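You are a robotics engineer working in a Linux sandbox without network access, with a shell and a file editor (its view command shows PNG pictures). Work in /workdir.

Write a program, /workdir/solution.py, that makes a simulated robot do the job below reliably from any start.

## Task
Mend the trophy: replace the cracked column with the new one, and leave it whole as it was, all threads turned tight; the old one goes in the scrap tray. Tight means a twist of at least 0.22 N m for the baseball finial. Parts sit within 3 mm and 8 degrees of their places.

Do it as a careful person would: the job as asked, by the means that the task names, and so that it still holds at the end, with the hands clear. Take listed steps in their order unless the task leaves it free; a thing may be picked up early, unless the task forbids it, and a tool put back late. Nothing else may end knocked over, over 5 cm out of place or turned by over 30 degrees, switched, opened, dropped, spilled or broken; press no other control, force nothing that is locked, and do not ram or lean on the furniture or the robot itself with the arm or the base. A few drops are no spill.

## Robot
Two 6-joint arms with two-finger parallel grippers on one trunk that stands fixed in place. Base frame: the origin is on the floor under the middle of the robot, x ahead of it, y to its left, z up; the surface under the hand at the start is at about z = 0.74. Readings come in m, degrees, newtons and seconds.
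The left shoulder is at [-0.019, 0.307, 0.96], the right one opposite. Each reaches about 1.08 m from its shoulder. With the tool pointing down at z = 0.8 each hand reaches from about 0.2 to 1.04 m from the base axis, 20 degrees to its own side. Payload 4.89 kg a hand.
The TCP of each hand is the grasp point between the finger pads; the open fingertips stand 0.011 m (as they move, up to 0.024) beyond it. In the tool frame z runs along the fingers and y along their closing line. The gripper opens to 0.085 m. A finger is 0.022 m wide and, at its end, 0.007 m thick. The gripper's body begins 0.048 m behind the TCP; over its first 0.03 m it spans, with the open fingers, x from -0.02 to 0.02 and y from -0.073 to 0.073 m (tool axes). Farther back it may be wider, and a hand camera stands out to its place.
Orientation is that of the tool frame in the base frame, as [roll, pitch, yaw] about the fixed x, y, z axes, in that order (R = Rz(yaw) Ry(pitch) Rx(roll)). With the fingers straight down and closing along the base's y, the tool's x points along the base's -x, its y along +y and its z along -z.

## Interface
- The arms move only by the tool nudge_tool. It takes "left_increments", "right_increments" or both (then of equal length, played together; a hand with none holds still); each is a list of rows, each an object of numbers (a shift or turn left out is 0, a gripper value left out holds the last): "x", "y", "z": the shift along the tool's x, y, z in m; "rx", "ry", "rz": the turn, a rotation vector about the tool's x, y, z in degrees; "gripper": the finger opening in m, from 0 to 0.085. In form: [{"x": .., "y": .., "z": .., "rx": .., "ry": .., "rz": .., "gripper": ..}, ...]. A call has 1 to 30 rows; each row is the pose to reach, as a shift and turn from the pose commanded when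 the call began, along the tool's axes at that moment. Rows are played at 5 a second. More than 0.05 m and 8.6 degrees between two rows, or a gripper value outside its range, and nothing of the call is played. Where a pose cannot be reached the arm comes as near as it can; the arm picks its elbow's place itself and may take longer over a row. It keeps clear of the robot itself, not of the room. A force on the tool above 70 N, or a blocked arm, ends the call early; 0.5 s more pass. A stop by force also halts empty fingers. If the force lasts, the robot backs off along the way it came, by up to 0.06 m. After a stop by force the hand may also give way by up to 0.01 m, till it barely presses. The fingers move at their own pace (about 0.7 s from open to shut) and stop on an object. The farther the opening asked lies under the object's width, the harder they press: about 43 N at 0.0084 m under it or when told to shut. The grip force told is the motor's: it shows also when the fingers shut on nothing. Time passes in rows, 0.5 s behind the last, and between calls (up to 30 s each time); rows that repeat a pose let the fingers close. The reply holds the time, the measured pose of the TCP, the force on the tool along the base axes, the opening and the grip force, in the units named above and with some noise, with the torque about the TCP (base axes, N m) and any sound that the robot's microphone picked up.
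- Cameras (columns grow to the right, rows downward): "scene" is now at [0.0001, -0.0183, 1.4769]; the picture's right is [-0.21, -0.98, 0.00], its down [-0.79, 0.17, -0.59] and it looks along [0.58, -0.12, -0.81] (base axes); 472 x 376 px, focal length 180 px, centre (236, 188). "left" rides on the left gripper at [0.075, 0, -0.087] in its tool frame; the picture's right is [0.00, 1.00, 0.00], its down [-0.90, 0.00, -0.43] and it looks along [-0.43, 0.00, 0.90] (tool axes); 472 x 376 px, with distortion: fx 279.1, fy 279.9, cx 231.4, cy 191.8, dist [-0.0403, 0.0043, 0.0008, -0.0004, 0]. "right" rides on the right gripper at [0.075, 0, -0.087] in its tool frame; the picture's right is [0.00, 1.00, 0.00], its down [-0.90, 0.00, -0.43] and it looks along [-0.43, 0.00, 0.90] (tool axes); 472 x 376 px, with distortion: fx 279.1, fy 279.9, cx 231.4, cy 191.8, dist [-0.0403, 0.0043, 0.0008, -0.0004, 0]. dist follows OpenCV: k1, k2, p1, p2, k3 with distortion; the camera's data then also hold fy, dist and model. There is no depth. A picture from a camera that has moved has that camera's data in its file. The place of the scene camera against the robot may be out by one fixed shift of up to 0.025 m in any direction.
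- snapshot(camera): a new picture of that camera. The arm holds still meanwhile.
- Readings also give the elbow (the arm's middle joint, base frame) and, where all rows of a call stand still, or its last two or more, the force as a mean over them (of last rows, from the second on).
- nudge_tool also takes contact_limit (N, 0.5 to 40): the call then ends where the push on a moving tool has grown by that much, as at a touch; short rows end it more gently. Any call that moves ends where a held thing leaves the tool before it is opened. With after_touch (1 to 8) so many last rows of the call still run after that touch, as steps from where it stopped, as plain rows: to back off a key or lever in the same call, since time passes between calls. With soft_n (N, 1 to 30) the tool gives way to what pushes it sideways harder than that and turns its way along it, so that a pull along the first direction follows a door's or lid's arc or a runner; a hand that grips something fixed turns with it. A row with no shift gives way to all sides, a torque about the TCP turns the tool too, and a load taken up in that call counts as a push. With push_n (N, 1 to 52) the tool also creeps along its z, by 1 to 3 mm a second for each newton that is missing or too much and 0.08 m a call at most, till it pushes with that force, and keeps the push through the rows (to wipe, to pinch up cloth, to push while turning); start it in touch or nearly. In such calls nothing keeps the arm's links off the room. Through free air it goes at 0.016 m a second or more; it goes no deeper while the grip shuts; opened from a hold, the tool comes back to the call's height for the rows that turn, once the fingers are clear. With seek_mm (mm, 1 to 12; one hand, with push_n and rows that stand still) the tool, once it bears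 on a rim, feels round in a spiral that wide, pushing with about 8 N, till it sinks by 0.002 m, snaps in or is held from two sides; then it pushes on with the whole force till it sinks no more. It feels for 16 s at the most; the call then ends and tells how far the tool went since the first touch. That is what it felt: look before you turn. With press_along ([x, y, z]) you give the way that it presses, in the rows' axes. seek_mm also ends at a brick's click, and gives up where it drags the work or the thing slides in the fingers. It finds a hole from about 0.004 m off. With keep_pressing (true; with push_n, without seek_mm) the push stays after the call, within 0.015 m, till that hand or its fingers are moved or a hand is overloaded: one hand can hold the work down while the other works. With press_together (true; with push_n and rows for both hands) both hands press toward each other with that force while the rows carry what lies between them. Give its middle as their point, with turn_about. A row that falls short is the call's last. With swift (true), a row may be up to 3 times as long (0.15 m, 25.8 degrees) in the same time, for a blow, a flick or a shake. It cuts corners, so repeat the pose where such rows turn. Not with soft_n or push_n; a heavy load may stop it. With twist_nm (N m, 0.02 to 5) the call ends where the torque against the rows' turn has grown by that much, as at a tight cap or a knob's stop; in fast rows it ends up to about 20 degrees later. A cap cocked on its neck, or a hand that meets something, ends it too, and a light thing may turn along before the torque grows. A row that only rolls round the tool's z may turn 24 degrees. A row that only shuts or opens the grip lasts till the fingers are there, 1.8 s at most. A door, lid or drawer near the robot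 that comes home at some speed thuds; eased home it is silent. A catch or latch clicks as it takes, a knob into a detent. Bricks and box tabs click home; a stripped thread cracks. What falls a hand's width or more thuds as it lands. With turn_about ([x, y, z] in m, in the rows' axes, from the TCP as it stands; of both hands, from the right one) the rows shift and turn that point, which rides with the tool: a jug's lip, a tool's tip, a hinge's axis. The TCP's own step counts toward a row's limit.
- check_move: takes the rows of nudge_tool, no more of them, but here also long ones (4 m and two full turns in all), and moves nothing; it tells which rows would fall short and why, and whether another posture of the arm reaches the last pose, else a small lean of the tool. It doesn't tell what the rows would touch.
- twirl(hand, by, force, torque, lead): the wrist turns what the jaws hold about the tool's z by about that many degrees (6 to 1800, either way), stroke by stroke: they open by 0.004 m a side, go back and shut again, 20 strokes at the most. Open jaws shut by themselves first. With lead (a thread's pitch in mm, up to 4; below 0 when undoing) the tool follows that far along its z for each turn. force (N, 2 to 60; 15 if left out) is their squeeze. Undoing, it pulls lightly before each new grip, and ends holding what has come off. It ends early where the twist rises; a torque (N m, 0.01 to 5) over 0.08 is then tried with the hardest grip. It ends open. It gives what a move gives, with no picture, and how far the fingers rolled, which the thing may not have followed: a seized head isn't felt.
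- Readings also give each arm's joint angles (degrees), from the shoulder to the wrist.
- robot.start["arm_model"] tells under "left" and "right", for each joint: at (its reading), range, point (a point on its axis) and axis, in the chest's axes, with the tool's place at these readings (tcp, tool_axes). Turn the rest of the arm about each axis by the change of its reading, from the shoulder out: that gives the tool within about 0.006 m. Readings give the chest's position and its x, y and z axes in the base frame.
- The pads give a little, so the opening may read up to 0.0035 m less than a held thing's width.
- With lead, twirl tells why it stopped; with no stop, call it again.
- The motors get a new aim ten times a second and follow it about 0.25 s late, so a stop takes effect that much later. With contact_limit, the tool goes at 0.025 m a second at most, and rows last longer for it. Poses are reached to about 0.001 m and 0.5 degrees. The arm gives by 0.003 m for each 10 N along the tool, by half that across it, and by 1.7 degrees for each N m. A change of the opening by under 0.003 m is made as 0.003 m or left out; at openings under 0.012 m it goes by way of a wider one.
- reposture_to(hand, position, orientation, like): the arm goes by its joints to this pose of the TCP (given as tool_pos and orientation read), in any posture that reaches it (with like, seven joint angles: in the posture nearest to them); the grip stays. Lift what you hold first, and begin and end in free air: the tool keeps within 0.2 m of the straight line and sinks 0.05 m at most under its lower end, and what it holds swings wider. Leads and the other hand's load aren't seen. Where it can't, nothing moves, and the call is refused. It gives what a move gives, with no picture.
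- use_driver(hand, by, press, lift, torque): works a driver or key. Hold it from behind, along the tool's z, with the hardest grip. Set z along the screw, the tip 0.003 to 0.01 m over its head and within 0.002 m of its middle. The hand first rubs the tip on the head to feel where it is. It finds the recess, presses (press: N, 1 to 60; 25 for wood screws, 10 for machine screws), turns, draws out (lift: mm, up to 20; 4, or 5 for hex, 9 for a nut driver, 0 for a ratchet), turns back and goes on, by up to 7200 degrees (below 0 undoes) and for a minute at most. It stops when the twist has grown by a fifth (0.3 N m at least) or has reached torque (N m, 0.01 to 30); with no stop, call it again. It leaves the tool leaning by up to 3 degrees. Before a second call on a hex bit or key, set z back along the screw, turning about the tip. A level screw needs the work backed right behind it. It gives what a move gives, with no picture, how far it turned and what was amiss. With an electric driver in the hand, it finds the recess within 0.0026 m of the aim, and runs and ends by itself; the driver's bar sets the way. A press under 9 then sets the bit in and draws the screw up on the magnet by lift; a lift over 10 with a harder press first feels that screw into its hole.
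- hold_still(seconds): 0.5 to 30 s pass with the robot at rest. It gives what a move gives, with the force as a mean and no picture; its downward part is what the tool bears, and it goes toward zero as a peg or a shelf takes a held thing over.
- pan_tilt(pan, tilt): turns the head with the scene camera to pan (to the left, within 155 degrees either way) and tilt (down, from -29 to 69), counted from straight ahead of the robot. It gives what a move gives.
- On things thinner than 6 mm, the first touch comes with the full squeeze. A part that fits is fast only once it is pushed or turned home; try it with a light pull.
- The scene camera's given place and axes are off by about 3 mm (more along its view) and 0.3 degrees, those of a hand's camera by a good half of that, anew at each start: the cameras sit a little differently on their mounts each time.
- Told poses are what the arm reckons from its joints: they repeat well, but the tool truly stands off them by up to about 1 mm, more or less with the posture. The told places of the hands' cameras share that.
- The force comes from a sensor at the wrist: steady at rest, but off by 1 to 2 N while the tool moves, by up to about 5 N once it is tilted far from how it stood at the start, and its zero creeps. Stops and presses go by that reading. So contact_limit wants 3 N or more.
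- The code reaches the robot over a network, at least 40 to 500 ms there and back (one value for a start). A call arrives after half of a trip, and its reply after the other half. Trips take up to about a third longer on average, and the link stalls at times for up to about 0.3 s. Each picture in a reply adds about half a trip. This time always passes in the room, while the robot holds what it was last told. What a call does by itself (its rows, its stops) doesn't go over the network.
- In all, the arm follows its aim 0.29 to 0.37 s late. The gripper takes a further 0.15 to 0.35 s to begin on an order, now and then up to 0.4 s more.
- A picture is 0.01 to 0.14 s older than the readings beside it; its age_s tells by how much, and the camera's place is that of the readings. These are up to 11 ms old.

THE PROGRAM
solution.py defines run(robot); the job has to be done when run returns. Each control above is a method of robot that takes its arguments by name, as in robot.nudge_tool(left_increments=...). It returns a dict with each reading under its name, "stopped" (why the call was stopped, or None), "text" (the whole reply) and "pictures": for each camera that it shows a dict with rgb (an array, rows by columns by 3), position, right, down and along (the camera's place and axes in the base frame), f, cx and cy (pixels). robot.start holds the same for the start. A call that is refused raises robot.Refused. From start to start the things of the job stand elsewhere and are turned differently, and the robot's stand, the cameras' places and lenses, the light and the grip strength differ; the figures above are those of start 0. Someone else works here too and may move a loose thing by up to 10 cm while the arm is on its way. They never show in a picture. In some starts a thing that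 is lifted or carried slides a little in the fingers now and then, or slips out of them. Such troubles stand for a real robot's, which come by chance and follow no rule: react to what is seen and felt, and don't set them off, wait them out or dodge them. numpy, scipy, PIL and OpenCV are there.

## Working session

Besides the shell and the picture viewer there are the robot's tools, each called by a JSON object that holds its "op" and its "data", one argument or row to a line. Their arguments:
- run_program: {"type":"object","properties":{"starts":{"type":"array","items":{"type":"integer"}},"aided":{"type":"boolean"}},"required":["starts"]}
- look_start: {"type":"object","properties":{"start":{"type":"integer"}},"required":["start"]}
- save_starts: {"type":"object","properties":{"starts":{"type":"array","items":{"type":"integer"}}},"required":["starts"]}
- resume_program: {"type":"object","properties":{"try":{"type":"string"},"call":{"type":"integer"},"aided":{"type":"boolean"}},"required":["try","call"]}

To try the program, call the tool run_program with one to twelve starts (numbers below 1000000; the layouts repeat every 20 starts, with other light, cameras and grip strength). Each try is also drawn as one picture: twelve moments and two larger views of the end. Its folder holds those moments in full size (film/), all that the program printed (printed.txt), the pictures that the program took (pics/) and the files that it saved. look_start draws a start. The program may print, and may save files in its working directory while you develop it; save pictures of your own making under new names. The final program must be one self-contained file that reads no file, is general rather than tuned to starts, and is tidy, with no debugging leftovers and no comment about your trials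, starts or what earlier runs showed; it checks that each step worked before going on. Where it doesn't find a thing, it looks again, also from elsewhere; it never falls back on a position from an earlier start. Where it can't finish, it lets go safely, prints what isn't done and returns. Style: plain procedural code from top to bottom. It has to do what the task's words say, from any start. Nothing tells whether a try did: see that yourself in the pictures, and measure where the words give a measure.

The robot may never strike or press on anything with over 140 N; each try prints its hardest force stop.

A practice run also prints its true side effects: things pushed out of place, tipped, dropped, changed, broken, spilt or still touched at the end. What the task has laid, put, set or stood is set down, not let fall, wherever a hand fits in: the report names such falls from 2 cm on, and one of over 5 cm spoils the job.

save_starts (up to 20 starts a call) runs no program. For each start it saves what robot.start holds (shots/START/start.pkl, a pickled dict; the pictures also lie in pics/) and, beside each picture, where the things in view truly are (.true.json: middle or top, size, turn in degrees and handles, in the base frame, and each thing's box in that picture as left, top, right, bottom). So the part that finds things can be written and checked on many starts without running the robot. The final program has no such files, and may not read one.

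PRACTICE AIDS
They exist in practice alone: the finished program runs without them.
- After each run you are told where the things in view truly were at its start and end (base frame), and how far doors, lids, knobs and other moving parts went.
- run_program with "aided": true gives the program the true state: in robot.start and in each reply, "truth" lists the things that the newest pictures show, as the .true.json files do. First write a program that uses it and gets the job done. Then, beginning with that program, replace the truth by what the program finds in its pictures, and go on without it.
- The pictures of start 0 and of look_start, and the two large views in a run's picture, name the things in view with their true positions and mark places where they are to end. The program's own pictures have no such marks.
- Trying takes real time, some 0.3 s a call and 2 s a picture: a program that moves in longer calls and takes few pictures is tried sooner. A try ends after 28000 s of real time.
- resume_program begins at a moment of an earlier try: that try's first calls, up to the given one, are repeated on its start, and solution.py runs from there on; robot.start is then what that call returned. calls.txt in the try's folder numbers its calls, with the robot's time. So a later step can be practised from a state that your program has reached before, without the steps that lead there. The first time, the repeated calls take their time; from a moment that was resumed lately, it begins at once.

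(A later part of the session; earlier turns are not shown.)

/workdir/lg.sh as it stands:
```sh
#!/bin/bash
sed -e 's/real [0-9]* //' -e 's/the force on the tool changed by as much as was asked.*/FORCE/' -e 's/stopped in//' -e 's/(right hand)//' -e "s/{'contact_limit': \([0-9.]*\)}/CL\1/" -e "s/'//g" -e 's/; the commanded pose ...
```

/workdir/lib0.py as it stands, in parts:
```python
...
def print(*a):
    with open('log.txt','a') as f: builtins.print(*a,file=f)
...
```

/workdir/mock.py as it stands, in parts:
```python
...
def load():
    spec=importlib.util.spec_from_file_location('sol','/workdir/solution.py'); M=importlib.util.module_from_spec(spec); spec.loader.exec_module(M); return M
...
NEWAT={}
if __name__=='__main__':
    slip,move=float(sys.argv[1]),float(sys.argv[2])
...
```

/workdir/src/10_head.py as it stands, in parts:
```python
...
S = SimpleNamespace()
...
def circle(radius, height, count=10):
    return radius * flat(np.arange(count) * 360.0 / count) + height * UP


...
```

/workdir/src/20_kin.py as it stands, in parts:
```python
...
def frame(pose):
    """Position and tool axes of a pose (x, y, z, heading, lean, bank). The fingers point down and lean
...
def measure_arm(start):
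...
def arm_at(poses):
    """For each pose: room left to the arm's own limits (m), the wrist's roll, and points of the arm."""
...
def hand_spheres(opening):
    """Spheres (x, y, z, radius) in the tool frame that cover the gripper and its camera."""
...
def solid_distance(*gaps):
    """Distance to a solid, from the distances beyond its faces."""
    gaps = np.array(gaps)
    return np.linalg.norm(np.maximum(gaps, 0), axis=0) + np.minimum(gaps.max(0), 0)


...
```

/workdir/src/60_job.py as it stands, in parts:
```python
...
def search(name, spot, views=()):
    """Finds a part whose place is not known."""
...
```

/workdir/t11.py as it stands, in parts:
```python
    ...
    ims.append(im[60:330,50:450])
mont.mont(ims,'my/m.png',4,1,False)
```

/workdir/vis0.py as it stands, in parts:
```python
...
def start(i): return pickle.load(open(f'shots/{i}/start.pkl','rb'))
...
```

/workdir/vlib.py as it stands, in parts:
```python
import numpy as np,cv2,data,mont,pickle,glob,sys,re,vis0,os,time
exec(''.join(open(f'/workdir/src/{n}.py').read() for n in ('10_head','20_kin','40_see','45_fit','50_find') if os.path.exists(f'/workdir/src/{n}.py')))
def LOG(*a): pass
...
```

{"op": "run_program", "data": {
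  "starts": [0,3,5,8],
  "aided": true
}}

```text
start 0: the program ran to its end; ended at 86 s after 402 calls; force stops 0; side effects: none; picture: runs/012_start0/film.png
truly, at the start (base frame, m): trophy base middle [0.503, -0.18, 0.849], turned -67.0 degrees; new column middle [0.511, -0.433, 0.775], turned 19.0 degrees; column ring middle [0.503, -0.18, 0.853], turned -67.0 degrees; marble disc middle [0.503, -0.18, 0.866], turned -67.0 degrees; cup riser middle [0.503, -0.18, 0.886], turned -67.0 degrees; trophy urn middle [0.503, -0.18, 0.923], turned -67.0 degrees; baseball finial middle [0.503, -0.18, 0.971], turned -67.0 degrees; cracked column middle [0.503, -0.18, 0.812], turned -67.0 degrees; scrap top [0.46, 0.19, 0.744], turned -90.0 degrees
truly, at the end (base frame, m): trophy base middle [0.503, -0.18, 0.849], turned -67.0 degrees; new column middle [0.511, -0.433, 0.775], turned 19.0 degrees; column ring middle [0.503, -0.18, 0.853], turned -67.0 degrees; marble disc middle [0.503, -0.18, 0.866], turned -67.0 degrees; cup riser middle [0.503, -0.18, 0.886], turned -67.0 degrees; trophy urn middle [0.503, -0.18, 0.923], turned -67.0 degrees; baseball finial middle [0.503, -0.18, 0.971], turned -67.0 degrees; cracked column middle [0.503, -0.18, 0.812], turned -67.0 degrees; scrap top [0.46, 0.19, 0.744], turned -90.0 degrees; trophy leaflet middle [0.766, -0.281, 0.873], turned -86.0 degrees
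{'stopped': None, 'text': "right hand would fall short: row 12, 13, 14, 15, 16, 17, 18, 19, 20, 21, 22, 23, 24, 25, 26, 27, 28, 29 (row 12: the arm would meet the robot's body; short by 0.015 m and 0.0 degrees; no clear posture reaches the last pose from here)", 'right hand would fall short': "row 12, 13, 14, 15, 16, 17, 18, 19, 20, 21, 22, 23, 24, 25, 26, 27, 28, 29 (row 12: the arm would meet the robot's body; short by 0.015 m and 0.0 degrees; no clear posture reaches the last pose from here)", 'truth': [{'name': 'trophy base', 'centre': [0.503, -0.18, 0.849], 'size': [0.13, 0.09, 0.219], 'yaw': -67.0, 'tilt': 0, 'foot_top_z': [0.74, 0.959]}, {'name': 'new column', 'centre': [0.511, -0.433, 0.775], 'size': [0.042, 0.042, 0.07], 'yaw': 19.0, 'tilt': 0, 'foot_top_z': [0.74, 0.81]}, {'name': 'column ring', 'centre': [0.503, -0.18, 0.853], 'size': [0.05, 0.05, 0.012], 'yaw': -67.0, 'tilt': 0, 'foot_top_z': [0.847, 0.859]}, {'name': 'marble disc', 'centre': [0.503, -0.18, 0.866], 'size': [0.058, 0.058, 0.014], 'yaw': -67.0, 'tilt': 0, 'foot_top_z': [0.859, 0.873]}, {'name': 'cup riser', 'centre': [0.503, -0.18, 0.886], 'size': [0.04, 0.04, 0.026], 'yaw': -67.0, 'tilt': 0, 'foot_top_z': [0.873, 0.899]}, {'name': 'trophy urn', 'centre': [0.503, -0.18, 0.923], 'size': [0.091, 0.057, 0.048], 'yaw': -67.0, 'tilt': 0, 'foot_top_z': [0.899, 0.947]}, {'name': 'baseball finial', 'centre': [0.503, -0.18, 0.971], 'size': [0.035, 0.035, 0.048], 'yaw': -67.0, 'tilt': 0, 'foot_top_z': [0.947, 0.995]}, {'name': 'cracked column', 'centre': [0.503, -0.18, 0.812], 'size': [0.042, 0.042, 0.07], 'yaw': -67.0, 'tilt': 0, 'foot_top_z': [0.777, 0.847]}, {'name': 'scrap', 'top': [0.46, 0.19, 0.744], 'size': [0.134, 0.164], 'yaw': -90.0}, {'name': 'trophy leaflet', 'centre': [0.766, -0.281, 0.873],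 'size': [0.42, 0.193, 0.265], 'yaw': -86.0, 'tilt': 0, 'foot_top_z': [0.74, 1.005]}], 'pictures': {}}
400 345.12637162208557

start 3: the program ran to its end; ended at 152 s after 402 calls; force stops 0; side effects: none; picture: runs/012_start3/film.png
truly, at the start (base frame, m): trophy base middle [0.453, -0.159, 0.849], turned -98.0 degrees; new column middle [0.353, -0.371, 0.775], turned -22.0 degrees; column ring middle [0.453, -0.159, 0.853], turned -98.0 degrees; marble disc middle [0.453, -0.159, 0.866], turned -98.0 degrees; cup riser middle [0.453, -0.159, 0.886], turned -98.0 degrees; trophy urn middle [0.453, -0.159, 0.923], turned -98.0 degrees; baseball finial middle [0.453, -0.159, 0.971], turned -98.0 degrees; cracked column middle [0.453, -0.159, 0.812], turned -98.0 degrees; scrap top [0.41, 0.24, 0.744], turned -90.0 degrees; trophy leaflet middle [0.656, -0.214, 0.873], turned -88.0 degrees
truly, at the end (base frame, m): trophy base middle [0.453, -0.159, 0.849], turned -98.0 degrees; new column middle [0.353, -0.371, 0.775], turned -22.0 degrees; column ring middle [0.453, -0.159, 0.853], turned -98.0 degrees; marble disc middle [0.453, -0.159, 0.866], turned -98.0 degrees; cup riser middle [0.453, -0.159, 0.886], turned -98.0 degrees; trophy urn middle [0.453, -0.159, 0.923], turned -98.0 degrees; baseball finial middle [0.453, -0.159, 0.971], turned -98.0 degrees; cracked column middle [0.453, -0.159, 0.812], turned -98.0 degrees; scrap top [0.41, 0.24, 0.744], turned -90.0 degrees; trophy leaflet middle [0.656, -0.214, 0.873], turned -88.0 degrees
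{'stopped': None, 'text': 'every row is in reach', 'every row is in reach': '', 'truth': [{'name': 'trophy base', 'centre': [0.453, -0.159, 0.849], 'size': [0.13, 0.09, 0.219], 'yaw': -98.0, 'tilt': 0, 'foot_top_z': [0.74, 0.959]}, {'name': 'new column', 'centre': [0.353, -0.371, 0.775], 'size': [0.042, 0.042, 0.07], 'yaw': -22.0, 'tilt': 0, 'foot_top_z': [0.74, 0.81]}, {'name': 'column ring', 'centre': [0.453, -0.159, 0.853], 'size': [0.05, 0.05, 0.012], 'yaw': -98.0, 'tilt': 0, 'foot_top_z': [0.847, 0.859]}, {'name': 'marble disc', 'centre': [0.453, -0.159, 0.866], 'size': [0.058, 0.058, 0.014], 'yaw': -98.0, 'tilt': 0, 'foot_top_z': [0.859, 0.873]}, {'name': 'cup riser', 'centre': [0.453, -0.159, 0.886], 'size': [0.04, 0.04, 0.026], 'yaw': -98.0, 'tilt': 0, 'foot_top_z': [0.873, 0.899]}, {'name': 'trophy urn', 'centre': [0.453, -0.159, 0.923], 'size': [0.091, 0.057, 0.048], 'yaw': -98.0, 'tilt': 0, 'foot_top_z': [0.899, 0.947]}, {'name': 'baseball finial', 'centre': [0.453, -0.159, 0.971], 'size': [0.035, 0.035, 0.048], 'yaw': -98.0, 'tilt': 0, 'foot_top_z': [0.947, 0.995]}, {'name': 'cracked column', 'centre': [0.453, -0.159, 0.812], 'size': [0.042, 0.042, 0.07], 'yaw': -98.0, 'tilt': 0, 'foot_top_z': [0.777, 0.847]}, {'name': 'scrap', 'top': [0.41, 0.24, 0.744], 'size': [0.134, 0.164], 'yaw': -90.0}, {'name': 'trophy leaflet', 'centre': [0.656, -0.214, 0.873], 'size': [0.42, 0.193, 0.265], 'yaw': -88.0, 'tilt': 0, 'foot_top_z': [0.74, 1.005]}], 'pictures': {}}
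400 496.2174892425537

start 5: the program ran to its end; ended at 103 s after 402 calls; force stops 0; side effects: none; picture: runs/012_start5/film.png
truly, at the start (base frame, m): trophy base middle [0.604, -0.21, 0.849], turned -114.0 degrees; new column middle [0.448, -0.094, 0.775], turned 41.0 degrees; column ring middle [0.604, -0.21, 0.853], turned -114.0 degrees; marble disc middle [0.604, -0.21, 0.866], turned -114.0 degrees; cup riser middle [0.604, -0.21, 0.886], turned -114.0 degrees; trophy urn middle [0.604, -0.21, 0.923], turned -114.0 degrees; baseball finial middle [0.604, -0.21, 0.971], turned -114.0 degrees; cracked column middle [0.604, -0.21, 0.812], turned -114.0 degrees; scrap top [0.46, 0.24, 0.744], turned -90.0 degrees; scrap tray middle [0.46, 0.24, 0.755], turned -90.0 degrees
truly, at the end (base frame, m): trophy base middle [0.604, -0.21, 0.849], turned -114.0 degrees; new column middle [0.448, -0.094, 0.775], turned 41.0 degrees; column ring middle [0.604, -0.21, 0.853], turned -114.0 degrees; marble disc middle [0.604, -0.21, 0.866], turned -114.0 degrees; cup riser middle [0.604, -0.21, 0.886], turned -114.0 degrees; trophy urn middle [0.604, -0.21, 0.923], turned -114.0 degrees; baseball finial middle [0.604, -0.21, 0.971], turned -114.0 degrees; cracked column middle [0.604, -0.21, 0.812], turned -114.0 degrees; scrap top [0.46, 0.24, 0.744], turned -90.0 degrees; trophy leaflet middle [0.809, -0.028, 0.873], turned -88.0 degrees
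{'stopped': None, 'text': 'every row is in reach', 'every row is in reach': '', 'truth': [{'name': 'trophy base', 'centre': [0.604, -0.21, 0.849], 'size': [0.13, 0.09, 0.219], 'yaw': -114.0, 'tilt': 0, 'foot_top_z': [0.74, 0.959]}, {'name': 'new column', 'centre': [0.448, -0.094, 0.775], 'size': [0.042, 0.042, 0.07], 'yaw': 41.0, 'tilt': 0, 'foot_top_z': [0.74, 0.81]}, {'name': 'column ring', 'centre': [0.604, -0.21, 0.853], 'size': [0.05, 0.05, 0.012], 'yaw': -114.0, 'tilt': 0, 'foot_top_z': [0.847, 0.859]}, {'name': 'marble disc', 'centre': [0.604, -0.21, 0.866], 'size': [0.058, 0.058, 0.014], 'yaw': -114.0, 'tilt': 0, 'foot_top_z': [0.859, 0.873]}, {'name': 'cup riser', 'centre': [0.604, -0.21, 0.886], 'size': [0.04, 0.04, 0.026], 'yaw': -114.0, 'tilt': 0, 'foot_top_z': [0.873, 0.899]}, {'name': 'trophy urn', 'centre': [0.604, -0.21, 0.923], 'size': [0.091, 0.057, 0.048], 'yaw': -114.0, 'tilt': 0, 'foot_top_z': [0.899, 0.947]}, {'name': 'baseball finial', 'centre': [0.604, -0.21, 0.971], 'size': [0.035, 0.035, 0.048], 'yaw': -114.0, 'tilt': 0, 'foot_top_z': [0.947, 0.995]}, {'name': 'cracked column', 'centre': [0.604, -0.21, 0.812], 'size': [0.042, 0.042, 0.07], 'yaw': -114.0, 'tilt': 0, 'foot_top_z': [0.777, 0.847]}, {'name': 'scrap', 'top': [0.46, 0.24, 0.744], 'size': [0.134, 0.164], 'yaw': -90.0}, {'name': 'trophy leaflet', 'centre': [0.809, -0.028, 0.873], 'size': [0.42, 0.193, 0.265], 'yaw': -88.0, 'tilt': 0, 'foot_top_z': [0.74, 1.005]}], 'pictures': {}}
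400 383.11487102508545

start 8: the program ran to its end; ended at 54 s after 402 calls; force stops 0; side effects: none; picture: runs/012_start8/film.png
truly, at the start (base frame, m): trophy base middle [0.536, -0.069, 0.849], turned -122.0 degrees; new column middle [0.368, -0.292, 0.775], turned 115.0 degrees; column ring middle [0.536, -0.069, 0.853], turned -122.0 degrees; marble disc middle [0.536, -0.069, 0.866], turned -122.0 degrees; cup riser middle [0.536, -0.069, 0.886], turned -122.0 degrees; trophy urn middle [0.536, -0.069, 0.923], turned -122.0 degrees; baseball finial middle [0.536, -0.069, 0.971], turned -122.0 degrees; cracked column middle [0.536, -0.069, 0.812], turned -122.0 degrees; scrap top [0.46, 0.19, 0.744], turned -90.0 degrees
truly, at the end (base frame, m): trophy base middle [0.536, -0.069, 0.849], turned -122.0 degrees; new column middle [0.368, -0.292, 0.775], turned 115.0 degrees; column ring middle [0.536, -0.069, 0.853], turned -122.0 degrees; marble disc middle [0.536, -0.069, 0.866], turned -122.0 degrees; cup riser middle [0.536, -0.069, 0.886], turned -122.0 degrees; trophy urn middle [0.536, -0.069, 0.923], turned -122.0 degrees; baseball finial middle [0.536, -0.069, 0.971], turned -122.0 degrees; cracked column middle [0.536, -0.069, 0.812], turned -122.0 degrees; scrap top [0.46, 0.19, 0.744], turned -90.0 degrees; trophy leaflet middle [0.813, -0.052, 0.873], turned -79.0 degrees
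{'stopped': None, 'text': "right hand would fall short: row 27, 28, 29 (row 27: the arm would meet the robot's body; short by 0.017 m and 0.0 degrees; no clear posture reaches the last pose from here)", 'right hand would fall short': "row 27, 28, 29 (row 27: the arm would meet the robot's body; short by 0.017 m and 0.0 degrees; no clear posture reaches the last pose from here)", 'truth': [{'name': 'trophy base', 'centre': [0.536, -0.069, 0.849], 'size': [0.13, 0.09, 0.219], 'yaw': -122.0, 'tilt': 0, 'foot_top_z': [0.74, 0.959]}, {'name': 'new column', 'centre': [0.368, -0.292, 0.775], 'size': [0.042, 0.042, 0.07], 'yaw': 115.0, 'tilt': 0, 'foot_top_z': [0.74, 0.81]}, {'name': 'column ring', 'centre': [0.536, -0.069, 0.853], 'size': [0.05, 0.05, 0.012], 'yaw': -122.0, 'tilt': 0, 'foot_top_z': [0.847, 0.859]}, {'name': 'marble disc', 'centre': [0.536, -0.069, 0.866], 'size': [0.058, 0.058, 0.014], 'yaw': -122.0, 'tilt': 0, 'foot_top_z': [0.859, 0.873]}, {'name': 'cup riser', 'centre': [0.536, -0.069, 0.886], 'size': [0.04, 0.04, 0.026], 'yaw': -122.0, 'tilt': 0, 'foot_top_z': [0.873, 0.899]}, {'name': 'trophy urn', 'centre': [0.536, -0.069, 0.923], 'size': [0.091, 0.057, 0.048], 'yaw': -122.0, 'tilt': 0, 'foot_top_z': [0.899, 0.947]}, {'name': 'baseball finial', 'centre': [0.536, -0.069, 0.971], 'size': [0.035, 0.035, 0.048], 'yaw': -122.0, 'tilt': 0, 'foot_top_z': [0.947, 0.995]}, {'name': 'cracked column', 'centre': [0.536, -0.069, 0.812], 'size': [0.042, 0.042, 0.07], 'yaw': -122.0, 'tilt': 0, 'foot_top_z': [0.777, 0.847]}, {'name': 'scrap', 'top': [0.46, 0.19, 0.744], 'size': [0.134, 0.164], 'yaw': -90.0}, {'name': 'trophy leaflet', 'centre': [0.813, -0.052, 0.873], 'size': [0.42, 0.193, 0.265], 'yaw': -79.0, 'tilt': 0, 'foot_top_z': [0.74, 1.005]}], 'pictures': {}}
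400 268.44105553627014
```

```bash
cd /workdir; cat > t12.py <<'E'
import pickle,glob,re,vis0
exec(''.join(open(f'src/{n}.py').read() for n in ('10_head','20_kin')))
S.arm=measure_arm(vis0.start(0))
good=[];bad=[];why=[]
for f in glob.glob('runs/012*/cm.pkl'):
    for poses,t in pickle.load(open(f,'rb')):
        m=re.search(r'\(row (\d+): ([^;]*);',t)
        k=int(m.group(1))-1 if m else len(poses)
        if k<3: continue
        good+=list(poses[2:k])
        if m: bad.append(poses[k]); why.append(m.group(2))
good,bad,why=np.array(good),np.array(bad),np.array(why)
if __name__=='__main__':
    from collections import Counter
    print(len(good),len(bad),Counter(why))
    rb=arm_at(bad)[0]; rg=arm_at(good)[0]
    for w in set(why): print(w,np.percentile(rb[why==w],[0,10,50,90,99,100]).round(3),(rb[why==w]>0).sum())
    print('good with room<0',(rg<0).mean())
    import matplotlib; matplotlib.use('Agg'); import matplotlib.pyplot as plt
    fig,ax=plt.subplots(2,4,figsize=(16,9)); sel=rb>-0.01
    pg,pb=arm_at(good[rg>-0.01])[2],arm_at(bad[sel])[2]
    for k in range(4):
        ax[0,k].plot(pg[:,k,1],pg[:,k,0],'.',c='0.7',ms=1); ax[0,k].scatter(pb[:,k,1],pb[:,k,0],c=pb[:,k,2],s=6)
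        ax[1,k].plot(pg[:,k,2],pg[:,k,0],'.',c='0.7',ms=1); ax[1,k].scatter(pb[:,k,2],pb[:,k,0],c=pb[:,k,1],s=6)
    plt.tight_layout(); plt.savefig('my/m.png',dpi=80)
E
python3 t12.py
```

```text
36795 770 Counter({np.str_("the arm would meet the robot's body"): 570, np.str_('the arm would meet the other arm'): 190, np.str_("the arm can't take that pose from this posture"): 9, np.str_('joint 1 at its end (1 is at the shoulder)'): 1})
the arm can't take that pose from this posture [-0.239 -0.237 -0.236 -0.224 -0.223 -0.223] 0
joint 1 at its end (1 is at the shoulder) [-0.227 -0.227 -0.227 -0.227 -0.227 -0.227] 0
the arm would meet the other arm [0.053 0.142 0.204 0.263 0.284 0.288] 190
the arm would meet the robot's body [-0.24  -0.147 -0.063  0.065  0.261  0.285] 79
good with room<0 0.13724690854735697Traceback (most recent call last):
  File "/workdir/t12.py", line 19, in <module>
    import matplotlib; matplotlib.use('Agg'); import matplotlib.pyplot as plt
    ^^^^^^^^^^^^^^^^^
ModuleNotFoundError: No module named 'matplotlib'
```

View /workdir/my/m.png

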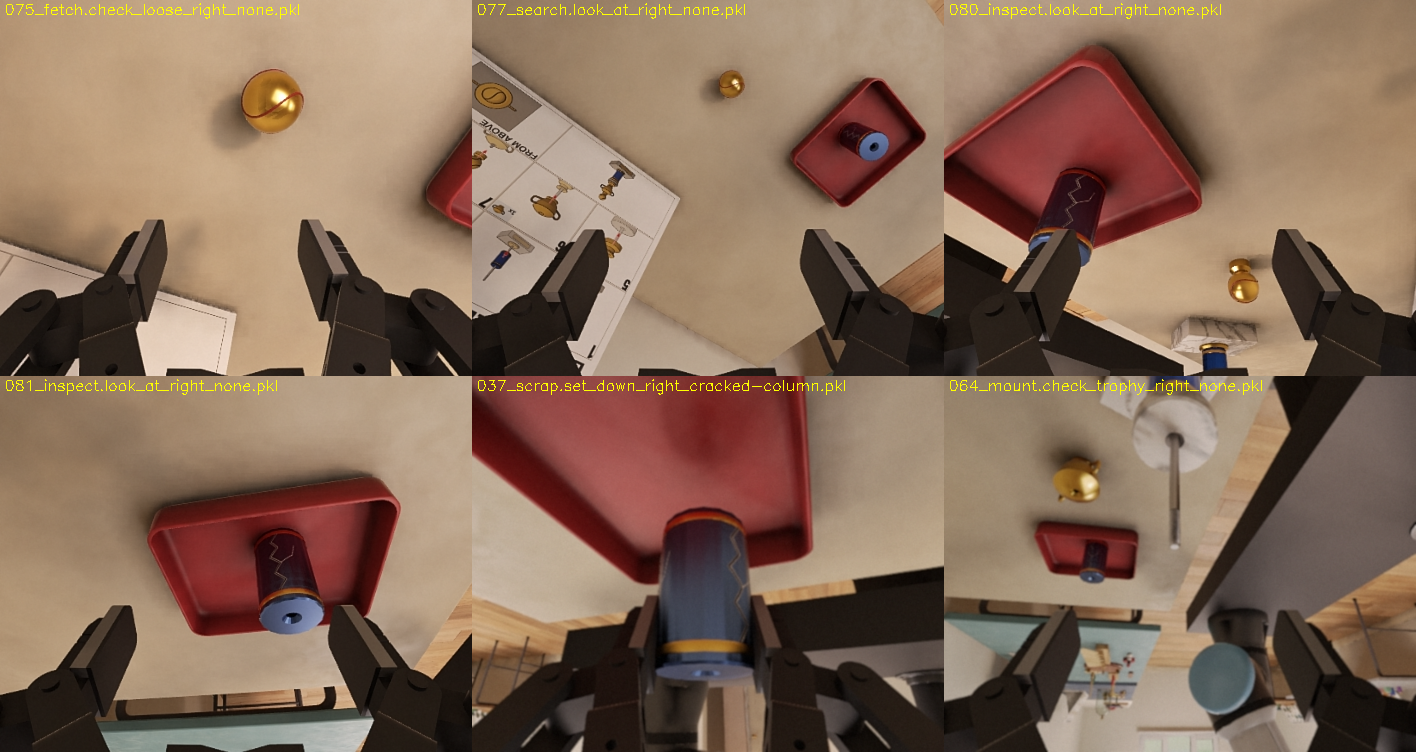

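```bash
cd /workdir; cat > t13.py <<'E'
from t12 import *
def pts(P):
    p,ax=frame(P); a=arm_at(P)[2]
    return np.concatenate([a,(p+ax@np.array([0.08,0,-0.1]))[:,None],p[:,None]],1)
rb=arm_at(bad)[0]; rg=arm_at(good)[0]
G=pts(good[rg>-0.01]); im=np.full((900,1500,3),255,np.uint8)
def px(k,u,v,r): return (int(500*k+250-u*520),int(450*r+430-v*600))
for k,j in enumerate((0,1,2)):
    for q in G[::2,j]: cv2.circle(im,px(k,q[1]-0.05,q[0],0),0,(190,190,190),-1); cv2.circle(im,px(k,(q[2]-1.1),q[0],1),0,(190,190,190),-1)
    for w,c in (("the arm would meet the robot's body",(0,0,255)),('the arm would meet the other arm',(255,0,0))):
        for q in pts(bad[(rb>-0.01)&(why==w)])[:,j]: cv2.circle(im,px(k,q[1]-0.05,q[0],0),2,c,-1); cv2.circle(im,px(k,q[2]-1.1,q[0],1),2,c,-1)
    for u in np.arange(-0.4,0.5,0.1):
        for v in np.arange(0,0.7,0.1):
            for r in (0,1): cv2.circle(im,px(k,u-0.05*(1-r),v,r),2 if abs(u)<0.01 else 1,(0,140,0),-1)
cv2.imwrite('my/m.png',im)
E
python3 t13.py
```

```text
(no output)
```

View /workdir/my/m.png

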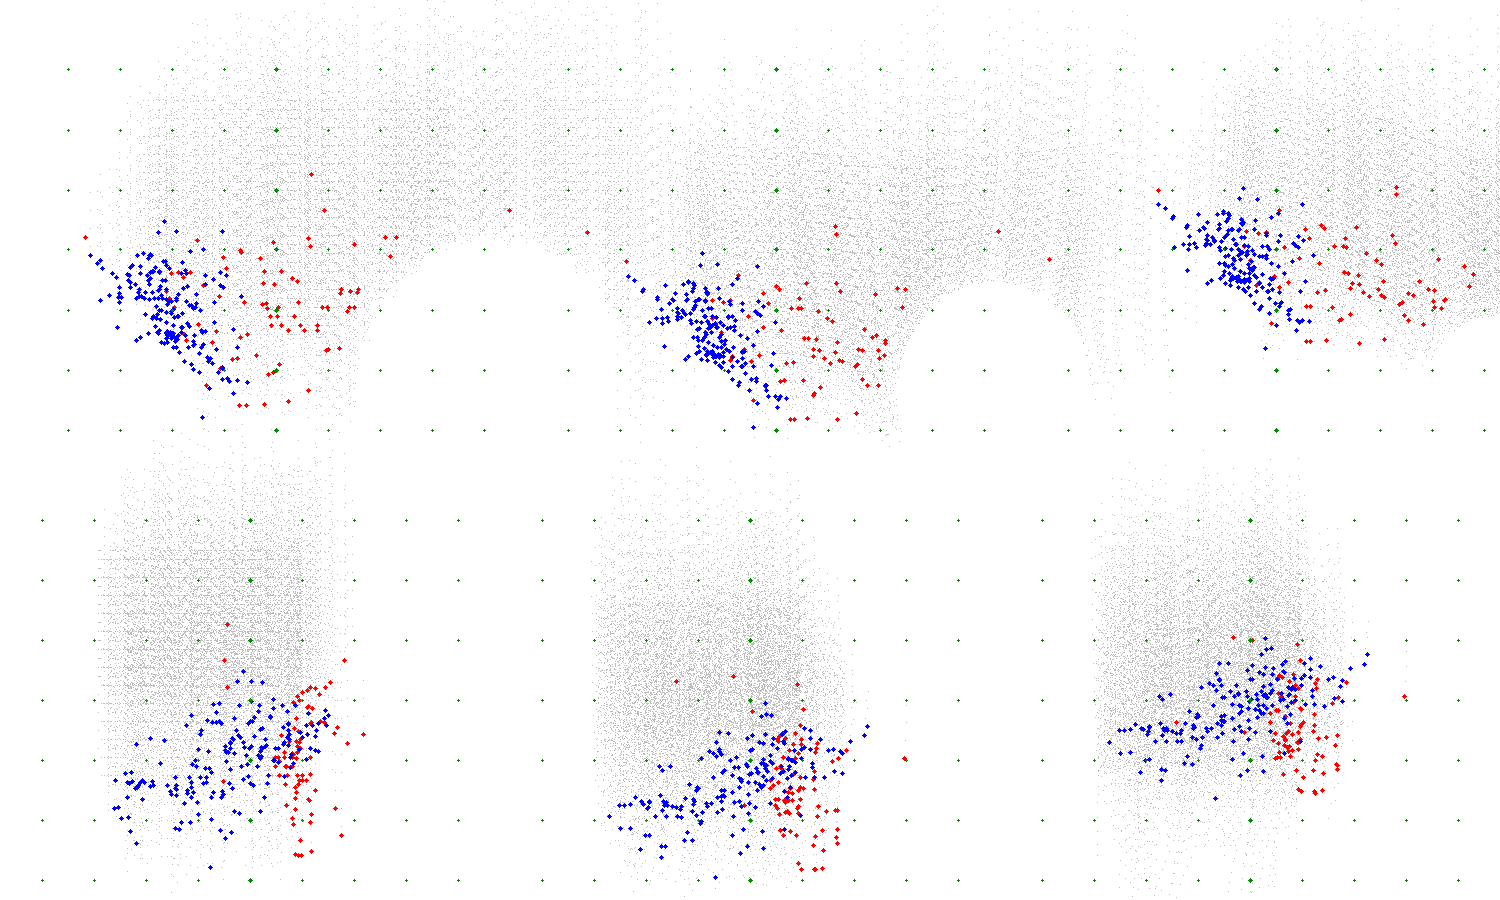

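```bash
cd /workdir; cat > t13.py <<'E'
from t12 import *
from scipy.optimize import differential_evolution as de
def pts(P):
    p,ax=frame(P); a=arm_at(P)[2]
    return np.concatenate([a,(p+ax@np.array([0.08,0,-0.1]))[:,None]],1)
rb=arm_at(bad)[0]; rg=arm_at(good)[0]
G=pts(good[rg>-0.01])[::5]
B1=pts(bad[(rb>-0.005)&(why=="the arm would meet the robot's body")]); B2=pts(bad[(rb>-0.005)&(why=="the arm would meet the other arm")])
def box(P,q): return (solid_distance(P[...,0]-q[0],P[...,2]-q[1])-q[2:7]).min(1)
def pole(P,q): return (np.hypot(P[...,0]-q[0]-q[7]*(P[...,2]-1.1),P[...,1]-q[1])-q[2:7]).min(1)
for f,B,bounds in ((box,B1,[(0,0.4),(0.8,1.1)]+[(0,0.2)]*5),(pole,B2,[(-0.1,0.2),(0.1,0.5)]+[(0,0.3)]*5+[(-1,1)])):
    sig=lambda x:1/(1+np.exp(np.clip(x/0.004,-30,30)))
    r=de(lambda q:3*sig(-f(B,q)).mean()+5*sig(f(G,q)).mean(),bounds,seed=1,maxiter=60,popsize=12,polish=False)
    print(f.__name__,r.x.round(3),np.percentile(f(B,r.x),[0,10,50,90,97,100]).round(3),np.bincount(np.argmin([f(B[:,[k]*5],np.r_[r.x[:2],[r.x[2+k]]*5,r.x[7:]]) for k in range(5)],0)),[(f(G,r.x)<t).mean().round(3) for t in(0,0.02)])
E
python3 t13.py
```

```text
box [0.169 0.8   0.016 0.084 0.073 0.1   0.147] [-0.135 -0.106 -0.051 -0.013  0.227  0.289] [ 0  4  0  0 78] [np.float64(0.056), np.float64(0.079)]
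pole [ 0.117  0.273  0.172  0.039  0.262  0.076  0.204 -0.14 ] [-0.166 -0.128 -0.083 -0.029 -0.013 -0.002] [ 32   0   2   0 156] [np.float64(0.061), np.float64(0.084)]
```

```bash
cd /workdir; cat > t14.py <<'E'
from t12 import *
def pts(P):
    p,ax=frame(P); a=arm_at(P)[2]
    return np.concatenate([a,(p+ax@np.array([0.08,0,-0.1]))[:,None]],1)
rb=arm_at(bad)[0]; rg=arm_at(good)[0]
G=pts(good[rg>-0.01]); sel=(rb>-0.005)&(why=="the arm would meet the robot's body")
B1=pts(bad[sel]); B2=pts(bad[(rb>-0.005)&(why=="the arm would meet the other arm")])
o=np.argsort(B1[:,4,2]); print(B1[o,4][::3].round(2).tolist())
def rule(P,a,b,c,d): 
    return np.minimum(np.maximum(P[:,[0,1,4],0]-a,P[:,[0,1,4],2]-b).min(1),9), (np.hypot(P[:,[0,1,4],0]-0.06,P[:,[0,1,4],1]-c).min(1)-d)
for a in(0.17,0.19,0.21,0.23):
    for b in(0.86,0.88,0.9,0.93): print('plate',a,b,(rule(B1,a,b,0,0)[0]>0).sum(),(rule(G,a,b,0,0)[0]<0).mean().round(3))
for c in(0.25,0.3,0.35):
    for d in(0.2,0.23,0.26,0.29): print('left',c,d,(rule(B2,0,0,c,d)[1]>0).sum(),(rule(G,0,0,c,d)[1]<0).mean().round(3))
print(bad[sel][rule(B1,0.21,0.9,0,0)[0]>0].round(2).tolist())
E
python3 t14.py
```

```text
[[0.26, 0.18, 0.8], [0.26, 0.0, 0.8], [0.07, -0.05, 0.82], [0.19, -0.17, 0.82], [0.3, 0.16, 0.83], [0.08, 0.05, 0.83], [0.08, -0.07, 0.84], [0.06, 0.06, 0.84], [0.15, 0.14, 0.85], [0.22, 0.0, 0.85], [0.21, -0.02, 0.86], [0.12, -0.0, 0.86], [0.08, 0.18, 0.87], [0.11, -0.0, 0.87], [0.14, 0.2, 0.87], [0.16, -0.05, 0.88], [0.1, -0.02, 0.89], [0.24, -0.02, 0.89], [0.41, 0.0, 0.89], [0.13, -0.06, 0.89], [0.19, -0.06, 0.9], [0.18, -0.17, 0.9], [0.24, -0.23, 0.91], [0.22, 0.05, 0.91], [0.22, -0.11, 0.92], [0.22, 0.02, 0.93], [0.53, -0.19, 1.13], [0.28, -0.31, 1.16]]
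plate 0.17 0.86 71 0.002
plate 0.17 0.88 60 0.004
plate 0.17 0.9 53 0.008
plate 0.17 0.93 47 0.013
plate 0.19 0.86 69 0.003
plate 0.19 0.88 57 0.006
plate 0.19 0.9 49 0.01
plate 0.19 0.93 41 0.017
plate 0.21 0.86 67 0.004
plate 0.21 0.88 55 0.007
plate 0.21 0.9 45 0.013
plate 0.21 0.93 35 0.023
plate 0.23 0.86 64 0.005
plate 0.23 0.88 52 0.01
plate 0.23 0.9 41 0.017
plate 0.23 0.93 26 0.029
left 0.25 0.2 19 0.044
left 0.25 0.23 5 0.073
left 0.25 0.26 0 0.108
left 0.25 0.29 0 0.147
left 0.3 0.2 36 0.023
left 0.3 0.23 12 0.044
left 0.3 0.26 3 0.072
left 0.3 0.29 0 0.105
left 0.35 0.2 93 0.007
left 0.35 0.23 41 0.021
left 0.35 0.26 15 0.042
left 0.35 0.29 3 0.068
[[0.17, 0.0, 0.79, -10.78, -39.19, 10.64], [0.22, -0.32, 0.77, 87.94, -53.71, 0.0], [0.19, 0.01, 0.81, 26.79, 0.0, 0.0], [0.2, -0.33, 0.79, -127.13, 35.0, 0.0], [0.23, 0.07, 0.76, 128.36, -23.11, 0.0], [0.2, -0.15, 0.81, 112.09, 0.0, 0.0], [0.2, -0.18, 0.76, 128.62, 0.0, 7.21], [0.2, -0.16, 0.8, 109.14, -5.87, 0.0], [0.54, 0.32, 1.04, 151.39, -61.01, -29.52], [0.19, 0.21, 0.79, 155.46, 35.0, 0.0], [0.54, -0.24, 1.01, 132.02, -54.91, 13.46], [0.23, -0.13, 0.76, 104.12, 0.0, 0.0], [0.16, 0.1, 0.82, 171.27, 35.0, -3.27], [0.2, -0.28, 0.81, -100.92, 35.0, 0.0], [0.2, -0.09, 0.8, 74.88, 0.0, 0.0], [0.2, 0.09, 0.81, 107.84, 35.0, 0.0], [0.19, 0.03, 0.79, 144.83, -21.38, 0.0], [0.19, 0.14, 0.79, 149.57, 35.0, -13.56], [0.17, -0.57, 0.76, -163.05, 35.0, -22.28], [0.2, -0.22, 0.79, 121.58, -34.77, 0.0], [0.25, 0.03, 0.79, 150.44, -56.82, 0.0], [0.17, -0.02, 0.81, 159.91, 35.0, 0.0], [0.37, 0.08, 1.03, 170.01, -60.01, 0.0], [0.2, -0.29, 1.05, -55.32, -64.35, -24.99], [0.2, -0.12, 0.81, -98.49, 33.74, 6.25], [0.2, 0.12, 0.81, -90.13, -30.15, 0.0], [0.2, -0.02, 0.81, 76.43, -58.63, 0.0], [0.2, -0.1, 0.79, -49.54, -47.25, 0.0],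 [0.2, 0.11, 0.77, 115.58, 35.0, 0.0], [0.22, 0.3, 0.76, 107.55, 36.17, 0.0], [0.2, 0.21, 0.79, 128.8, 35.0, -1.8], [0.19, 0.16, 0.8, -22.21, -13.28, 0.0], [0.23, 0.16, 0.77, 109.42, -11.16, 0.0], [0.22, 0.15, 0.77, 108.51, 35.0, 0.0], [0.2, 0.08, 0.78, 93.38, 13.91, 0.0], [0.19, 0.16, 0.79, -41.14, -25.63, 0.0], [0.2, 0.2, 0.8, 118.28, 0.0, 0.0], [0.25, -0.03, 0.76, 141.17, -44.03, 0.0], [0.17, 0.03, 0.8, 170.0, 35.0, 0.0], [0.19, -0.16, 0.78, 159.92, 35.0, 0.0], [0.19, -0.22, 0.81, 35.77, -63.34, 0.0], [0.17, -0.08, 0.8, -15.08, 0.0, 0.0], [0.16, 0.08, 0.81, 177.01, 35.0, 0.0], [0.19, -0.04, 0.79, 153.11, 0.0, 0.0], [0.19, -0.09, 0.79, 40.99, -19.73, 0.0]]
```

```bash
cd /workdir; cat >> t14.py <<'E'
print()
def sph(P):
    p,ax=frame(P); s=hand_spheres(0.085); return p[:,None]+np.einsum('pij,kj->pki',ax,s[:,:3]),s[:,3]
pb,r=sph(bad[sel]); pg,_=sph(good[rg>-0.01][::3])
for a in(0.16,0.17,0.18,0.19,0.2):
    print(a,[(b,int(((solid_distance(pb[...,0]-a,pb[...,2]-b)-r).min(1)>0).sum()),float(((solid_distance(pg[...,0]-a,pg[...,2]-b)-r).min(1)<0).mean().round(3))) for b in(0.78,0.8,0.81,0.82,0.83,0.84)])
E
python3 t14.py | tail -5
```

```text
0.16 [(0.78, 51, 0.0), (0.8, 11, 0.001), (0.81, 9, 0.004), (0.82, 7, 0.007), (0.83, 6, 0.01), (0.84, 6, 0.013)]
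0.17 [(0.78, 40, 0.001), (0.8, 7, 0.003), (0.81, 5, 0.006), (0.82, 5, 0.01), (0.83, 5, 0.013), (0.84, 5, 0.017)]
0.18 [(0.78, 35, 0.002), (0.8, 7, 0.005), (0.81, 5, 0.009), (0.82, 5, 0.013), (0.83, 5, 0.016), (0.84, 5, 0.021)]
0.19 [(0.78, 35, 0.003), (0.8, 6, 0.007), (0.81, 5, 0.011), (0.82, 5, 0.015), (0.83, 5, 0.019), (0.84, 5, 0.023)]
0.2 [(0.78, 34, 0.004), (0.8, 6, 0.008), (0.81, 5, 0.014), (0.82, 5, 0.018), (0.83, 5, 0.023), (0.84, 5, 0.028)]
```

```bash
cd /workdir; for s in 20 22 23 27 29; do echo "== $s"; grep -B7 "TROUBLE.*slipped" runs/011_start$s/log.txt | grep "play\|TROUBLE\|heard" | grep -B2 -h "TROUBLE\|heard" | ./lg.sh 300 | sed -e 's/ T \[[^]]*\]//; s/ j7.*err \[[^]]*\]//; s/ {.*}//' | cut -c1-170; done
```

```text
== 20
  play 207.4 set_down.travel 21  | [0.5703, -0.3298, 0.8349] [10.1, -0.2, -0.5] F [0.2, -0.3, 0.4] w 0.0447 STOP  row 21 : the held thing left the tool
      | heard: thud
TROUBLE the urn slipped out of the fingers
--
  play 409.8 grasp.close_to 2  | [0.4973, -0.1746, 0.8736] [-47.1, 35.2, -0.1] F [0.21, 1.0, -0.26] w 0.0467 
  play 412.7 feel.shift_by 30 CL12 | [0.497, -0.1746, 0.9204] [-47.0, 35.2, 0.0] F [0.5, 0.2, -0.5] w 0.0372 STOP  row 11 : the held thing left the tool
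TROUBLE the column ring slipped out of the fingers
  play 518.5 bring_over_rod.travel 30  | [0.495, -0.4067, 0.8807] [38.8, 35.0, 0.2] F [-0.1, 1.9, -2.5] w 0.0295 STOP  row 6 : the held thing left the tool
      | heard: thud
TROUBLE the new column slipped out of the fingers
== 22
  play 510.2 grasp.close_to 2  | [0.3438, 0.0652, 0.7686] [30.3, 35.1, -0.1] F [-1.36, 2.15, 3.29] w 0.0383 
  play 512.7 fetch.shift_by 5  | [0.3436, 0.0651, 0.8076] [30.4, 35.2, 0.0] F [-1.3, 1.8, 0.8] w 0.0201 STOP  row 5 : the held thing left the tool
TROUBLE the cup riser slipped out of the fingers
== 23
  play 369.1 bring_over_rod.travel 29  | [0.384, -0.2488, 0.8801] [-46.2, 35.1, -0.2] F [0.7, 0.4, -0.3] w 0.0295 STOP  row 12 : the held thing left the tool
TROUBLE the new column slipped out of the fingers
== 27
  play 458.3 grasp.close_to 2  | [0.5864, 0.0189, 0.7692] [-70.2, 35.0, -0.1] F [0.07, -0.54, 3.88] w 0.0467 
  play 460.1 fetch.shift_by 5  | [0.5859, 0.0174, 0.8007] [-70.2, 35.0, -0.0] F [0.3, -1.7, -0.4] w 0.0352 STOP  row 5 : the held thing left the tool
TROUBLE the column ring slipped out of the fingers
== 29
  play 284.6 grasp.close_to 2  | [0.509, -0.109, 0.9023] [29.6, 35.3, 0.0] F [-2.02, -2.11, 1.72] w 0.0381 
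  play 291.0 feel.shift_by 26 CL12 | [0.5092, -0.1077, 1.0029] [29.7, 35.1, -0.3] F [-1.7, 1.6, -1.6] w 0.0296 
TROUBLE the cup riser slipped out of the fingers
--
  play 311.5 grasp.close_to 2  | [0.5077, -0.1059, 0.9035] [19.3, 34.9, -0.1] F [-3.36, 0.34, 2.24] w 0.0377 
  play 313.4 feel.shift_by 26 CL12 | [0.5092, -0.1065, 0.9085] [19.4, 35.0, 0.1] F [-2.8, 0.1, 2.3] w 0.0292 STOP  row 4 : FORCE
TROUBLE the cup riser slipped out of the fingers
--
  play 339.4 grasp.close_to 2  | [0.5081, -0.1063, 0.9018] [20.0, 34.9, 0.0] F [-2.77, 1.36, 0.94] w 0.0381 
  play 345.0 feel.shift_by 26 CL12 | [0.5091, -0.1064, 0.9927] [19.9, 34.9, 0.0] F [-1.8, 1.2, -1.0] w 0.0275 STOP  row 24 : the held thing left the tool
TROUBLE the cup riser slipped out of the fingers
  play 413.6 set_down.travel 24  | [0.3853, 0.0538, 0.9969] [-40.3, 35.1, -0.2] F [-1.0, -0.6, -1.1] w 0.0459 STOP  row 18 : the held thing left the tool
      | heard: thud
TROUBLE the marble disc slipped out of the fingers
```

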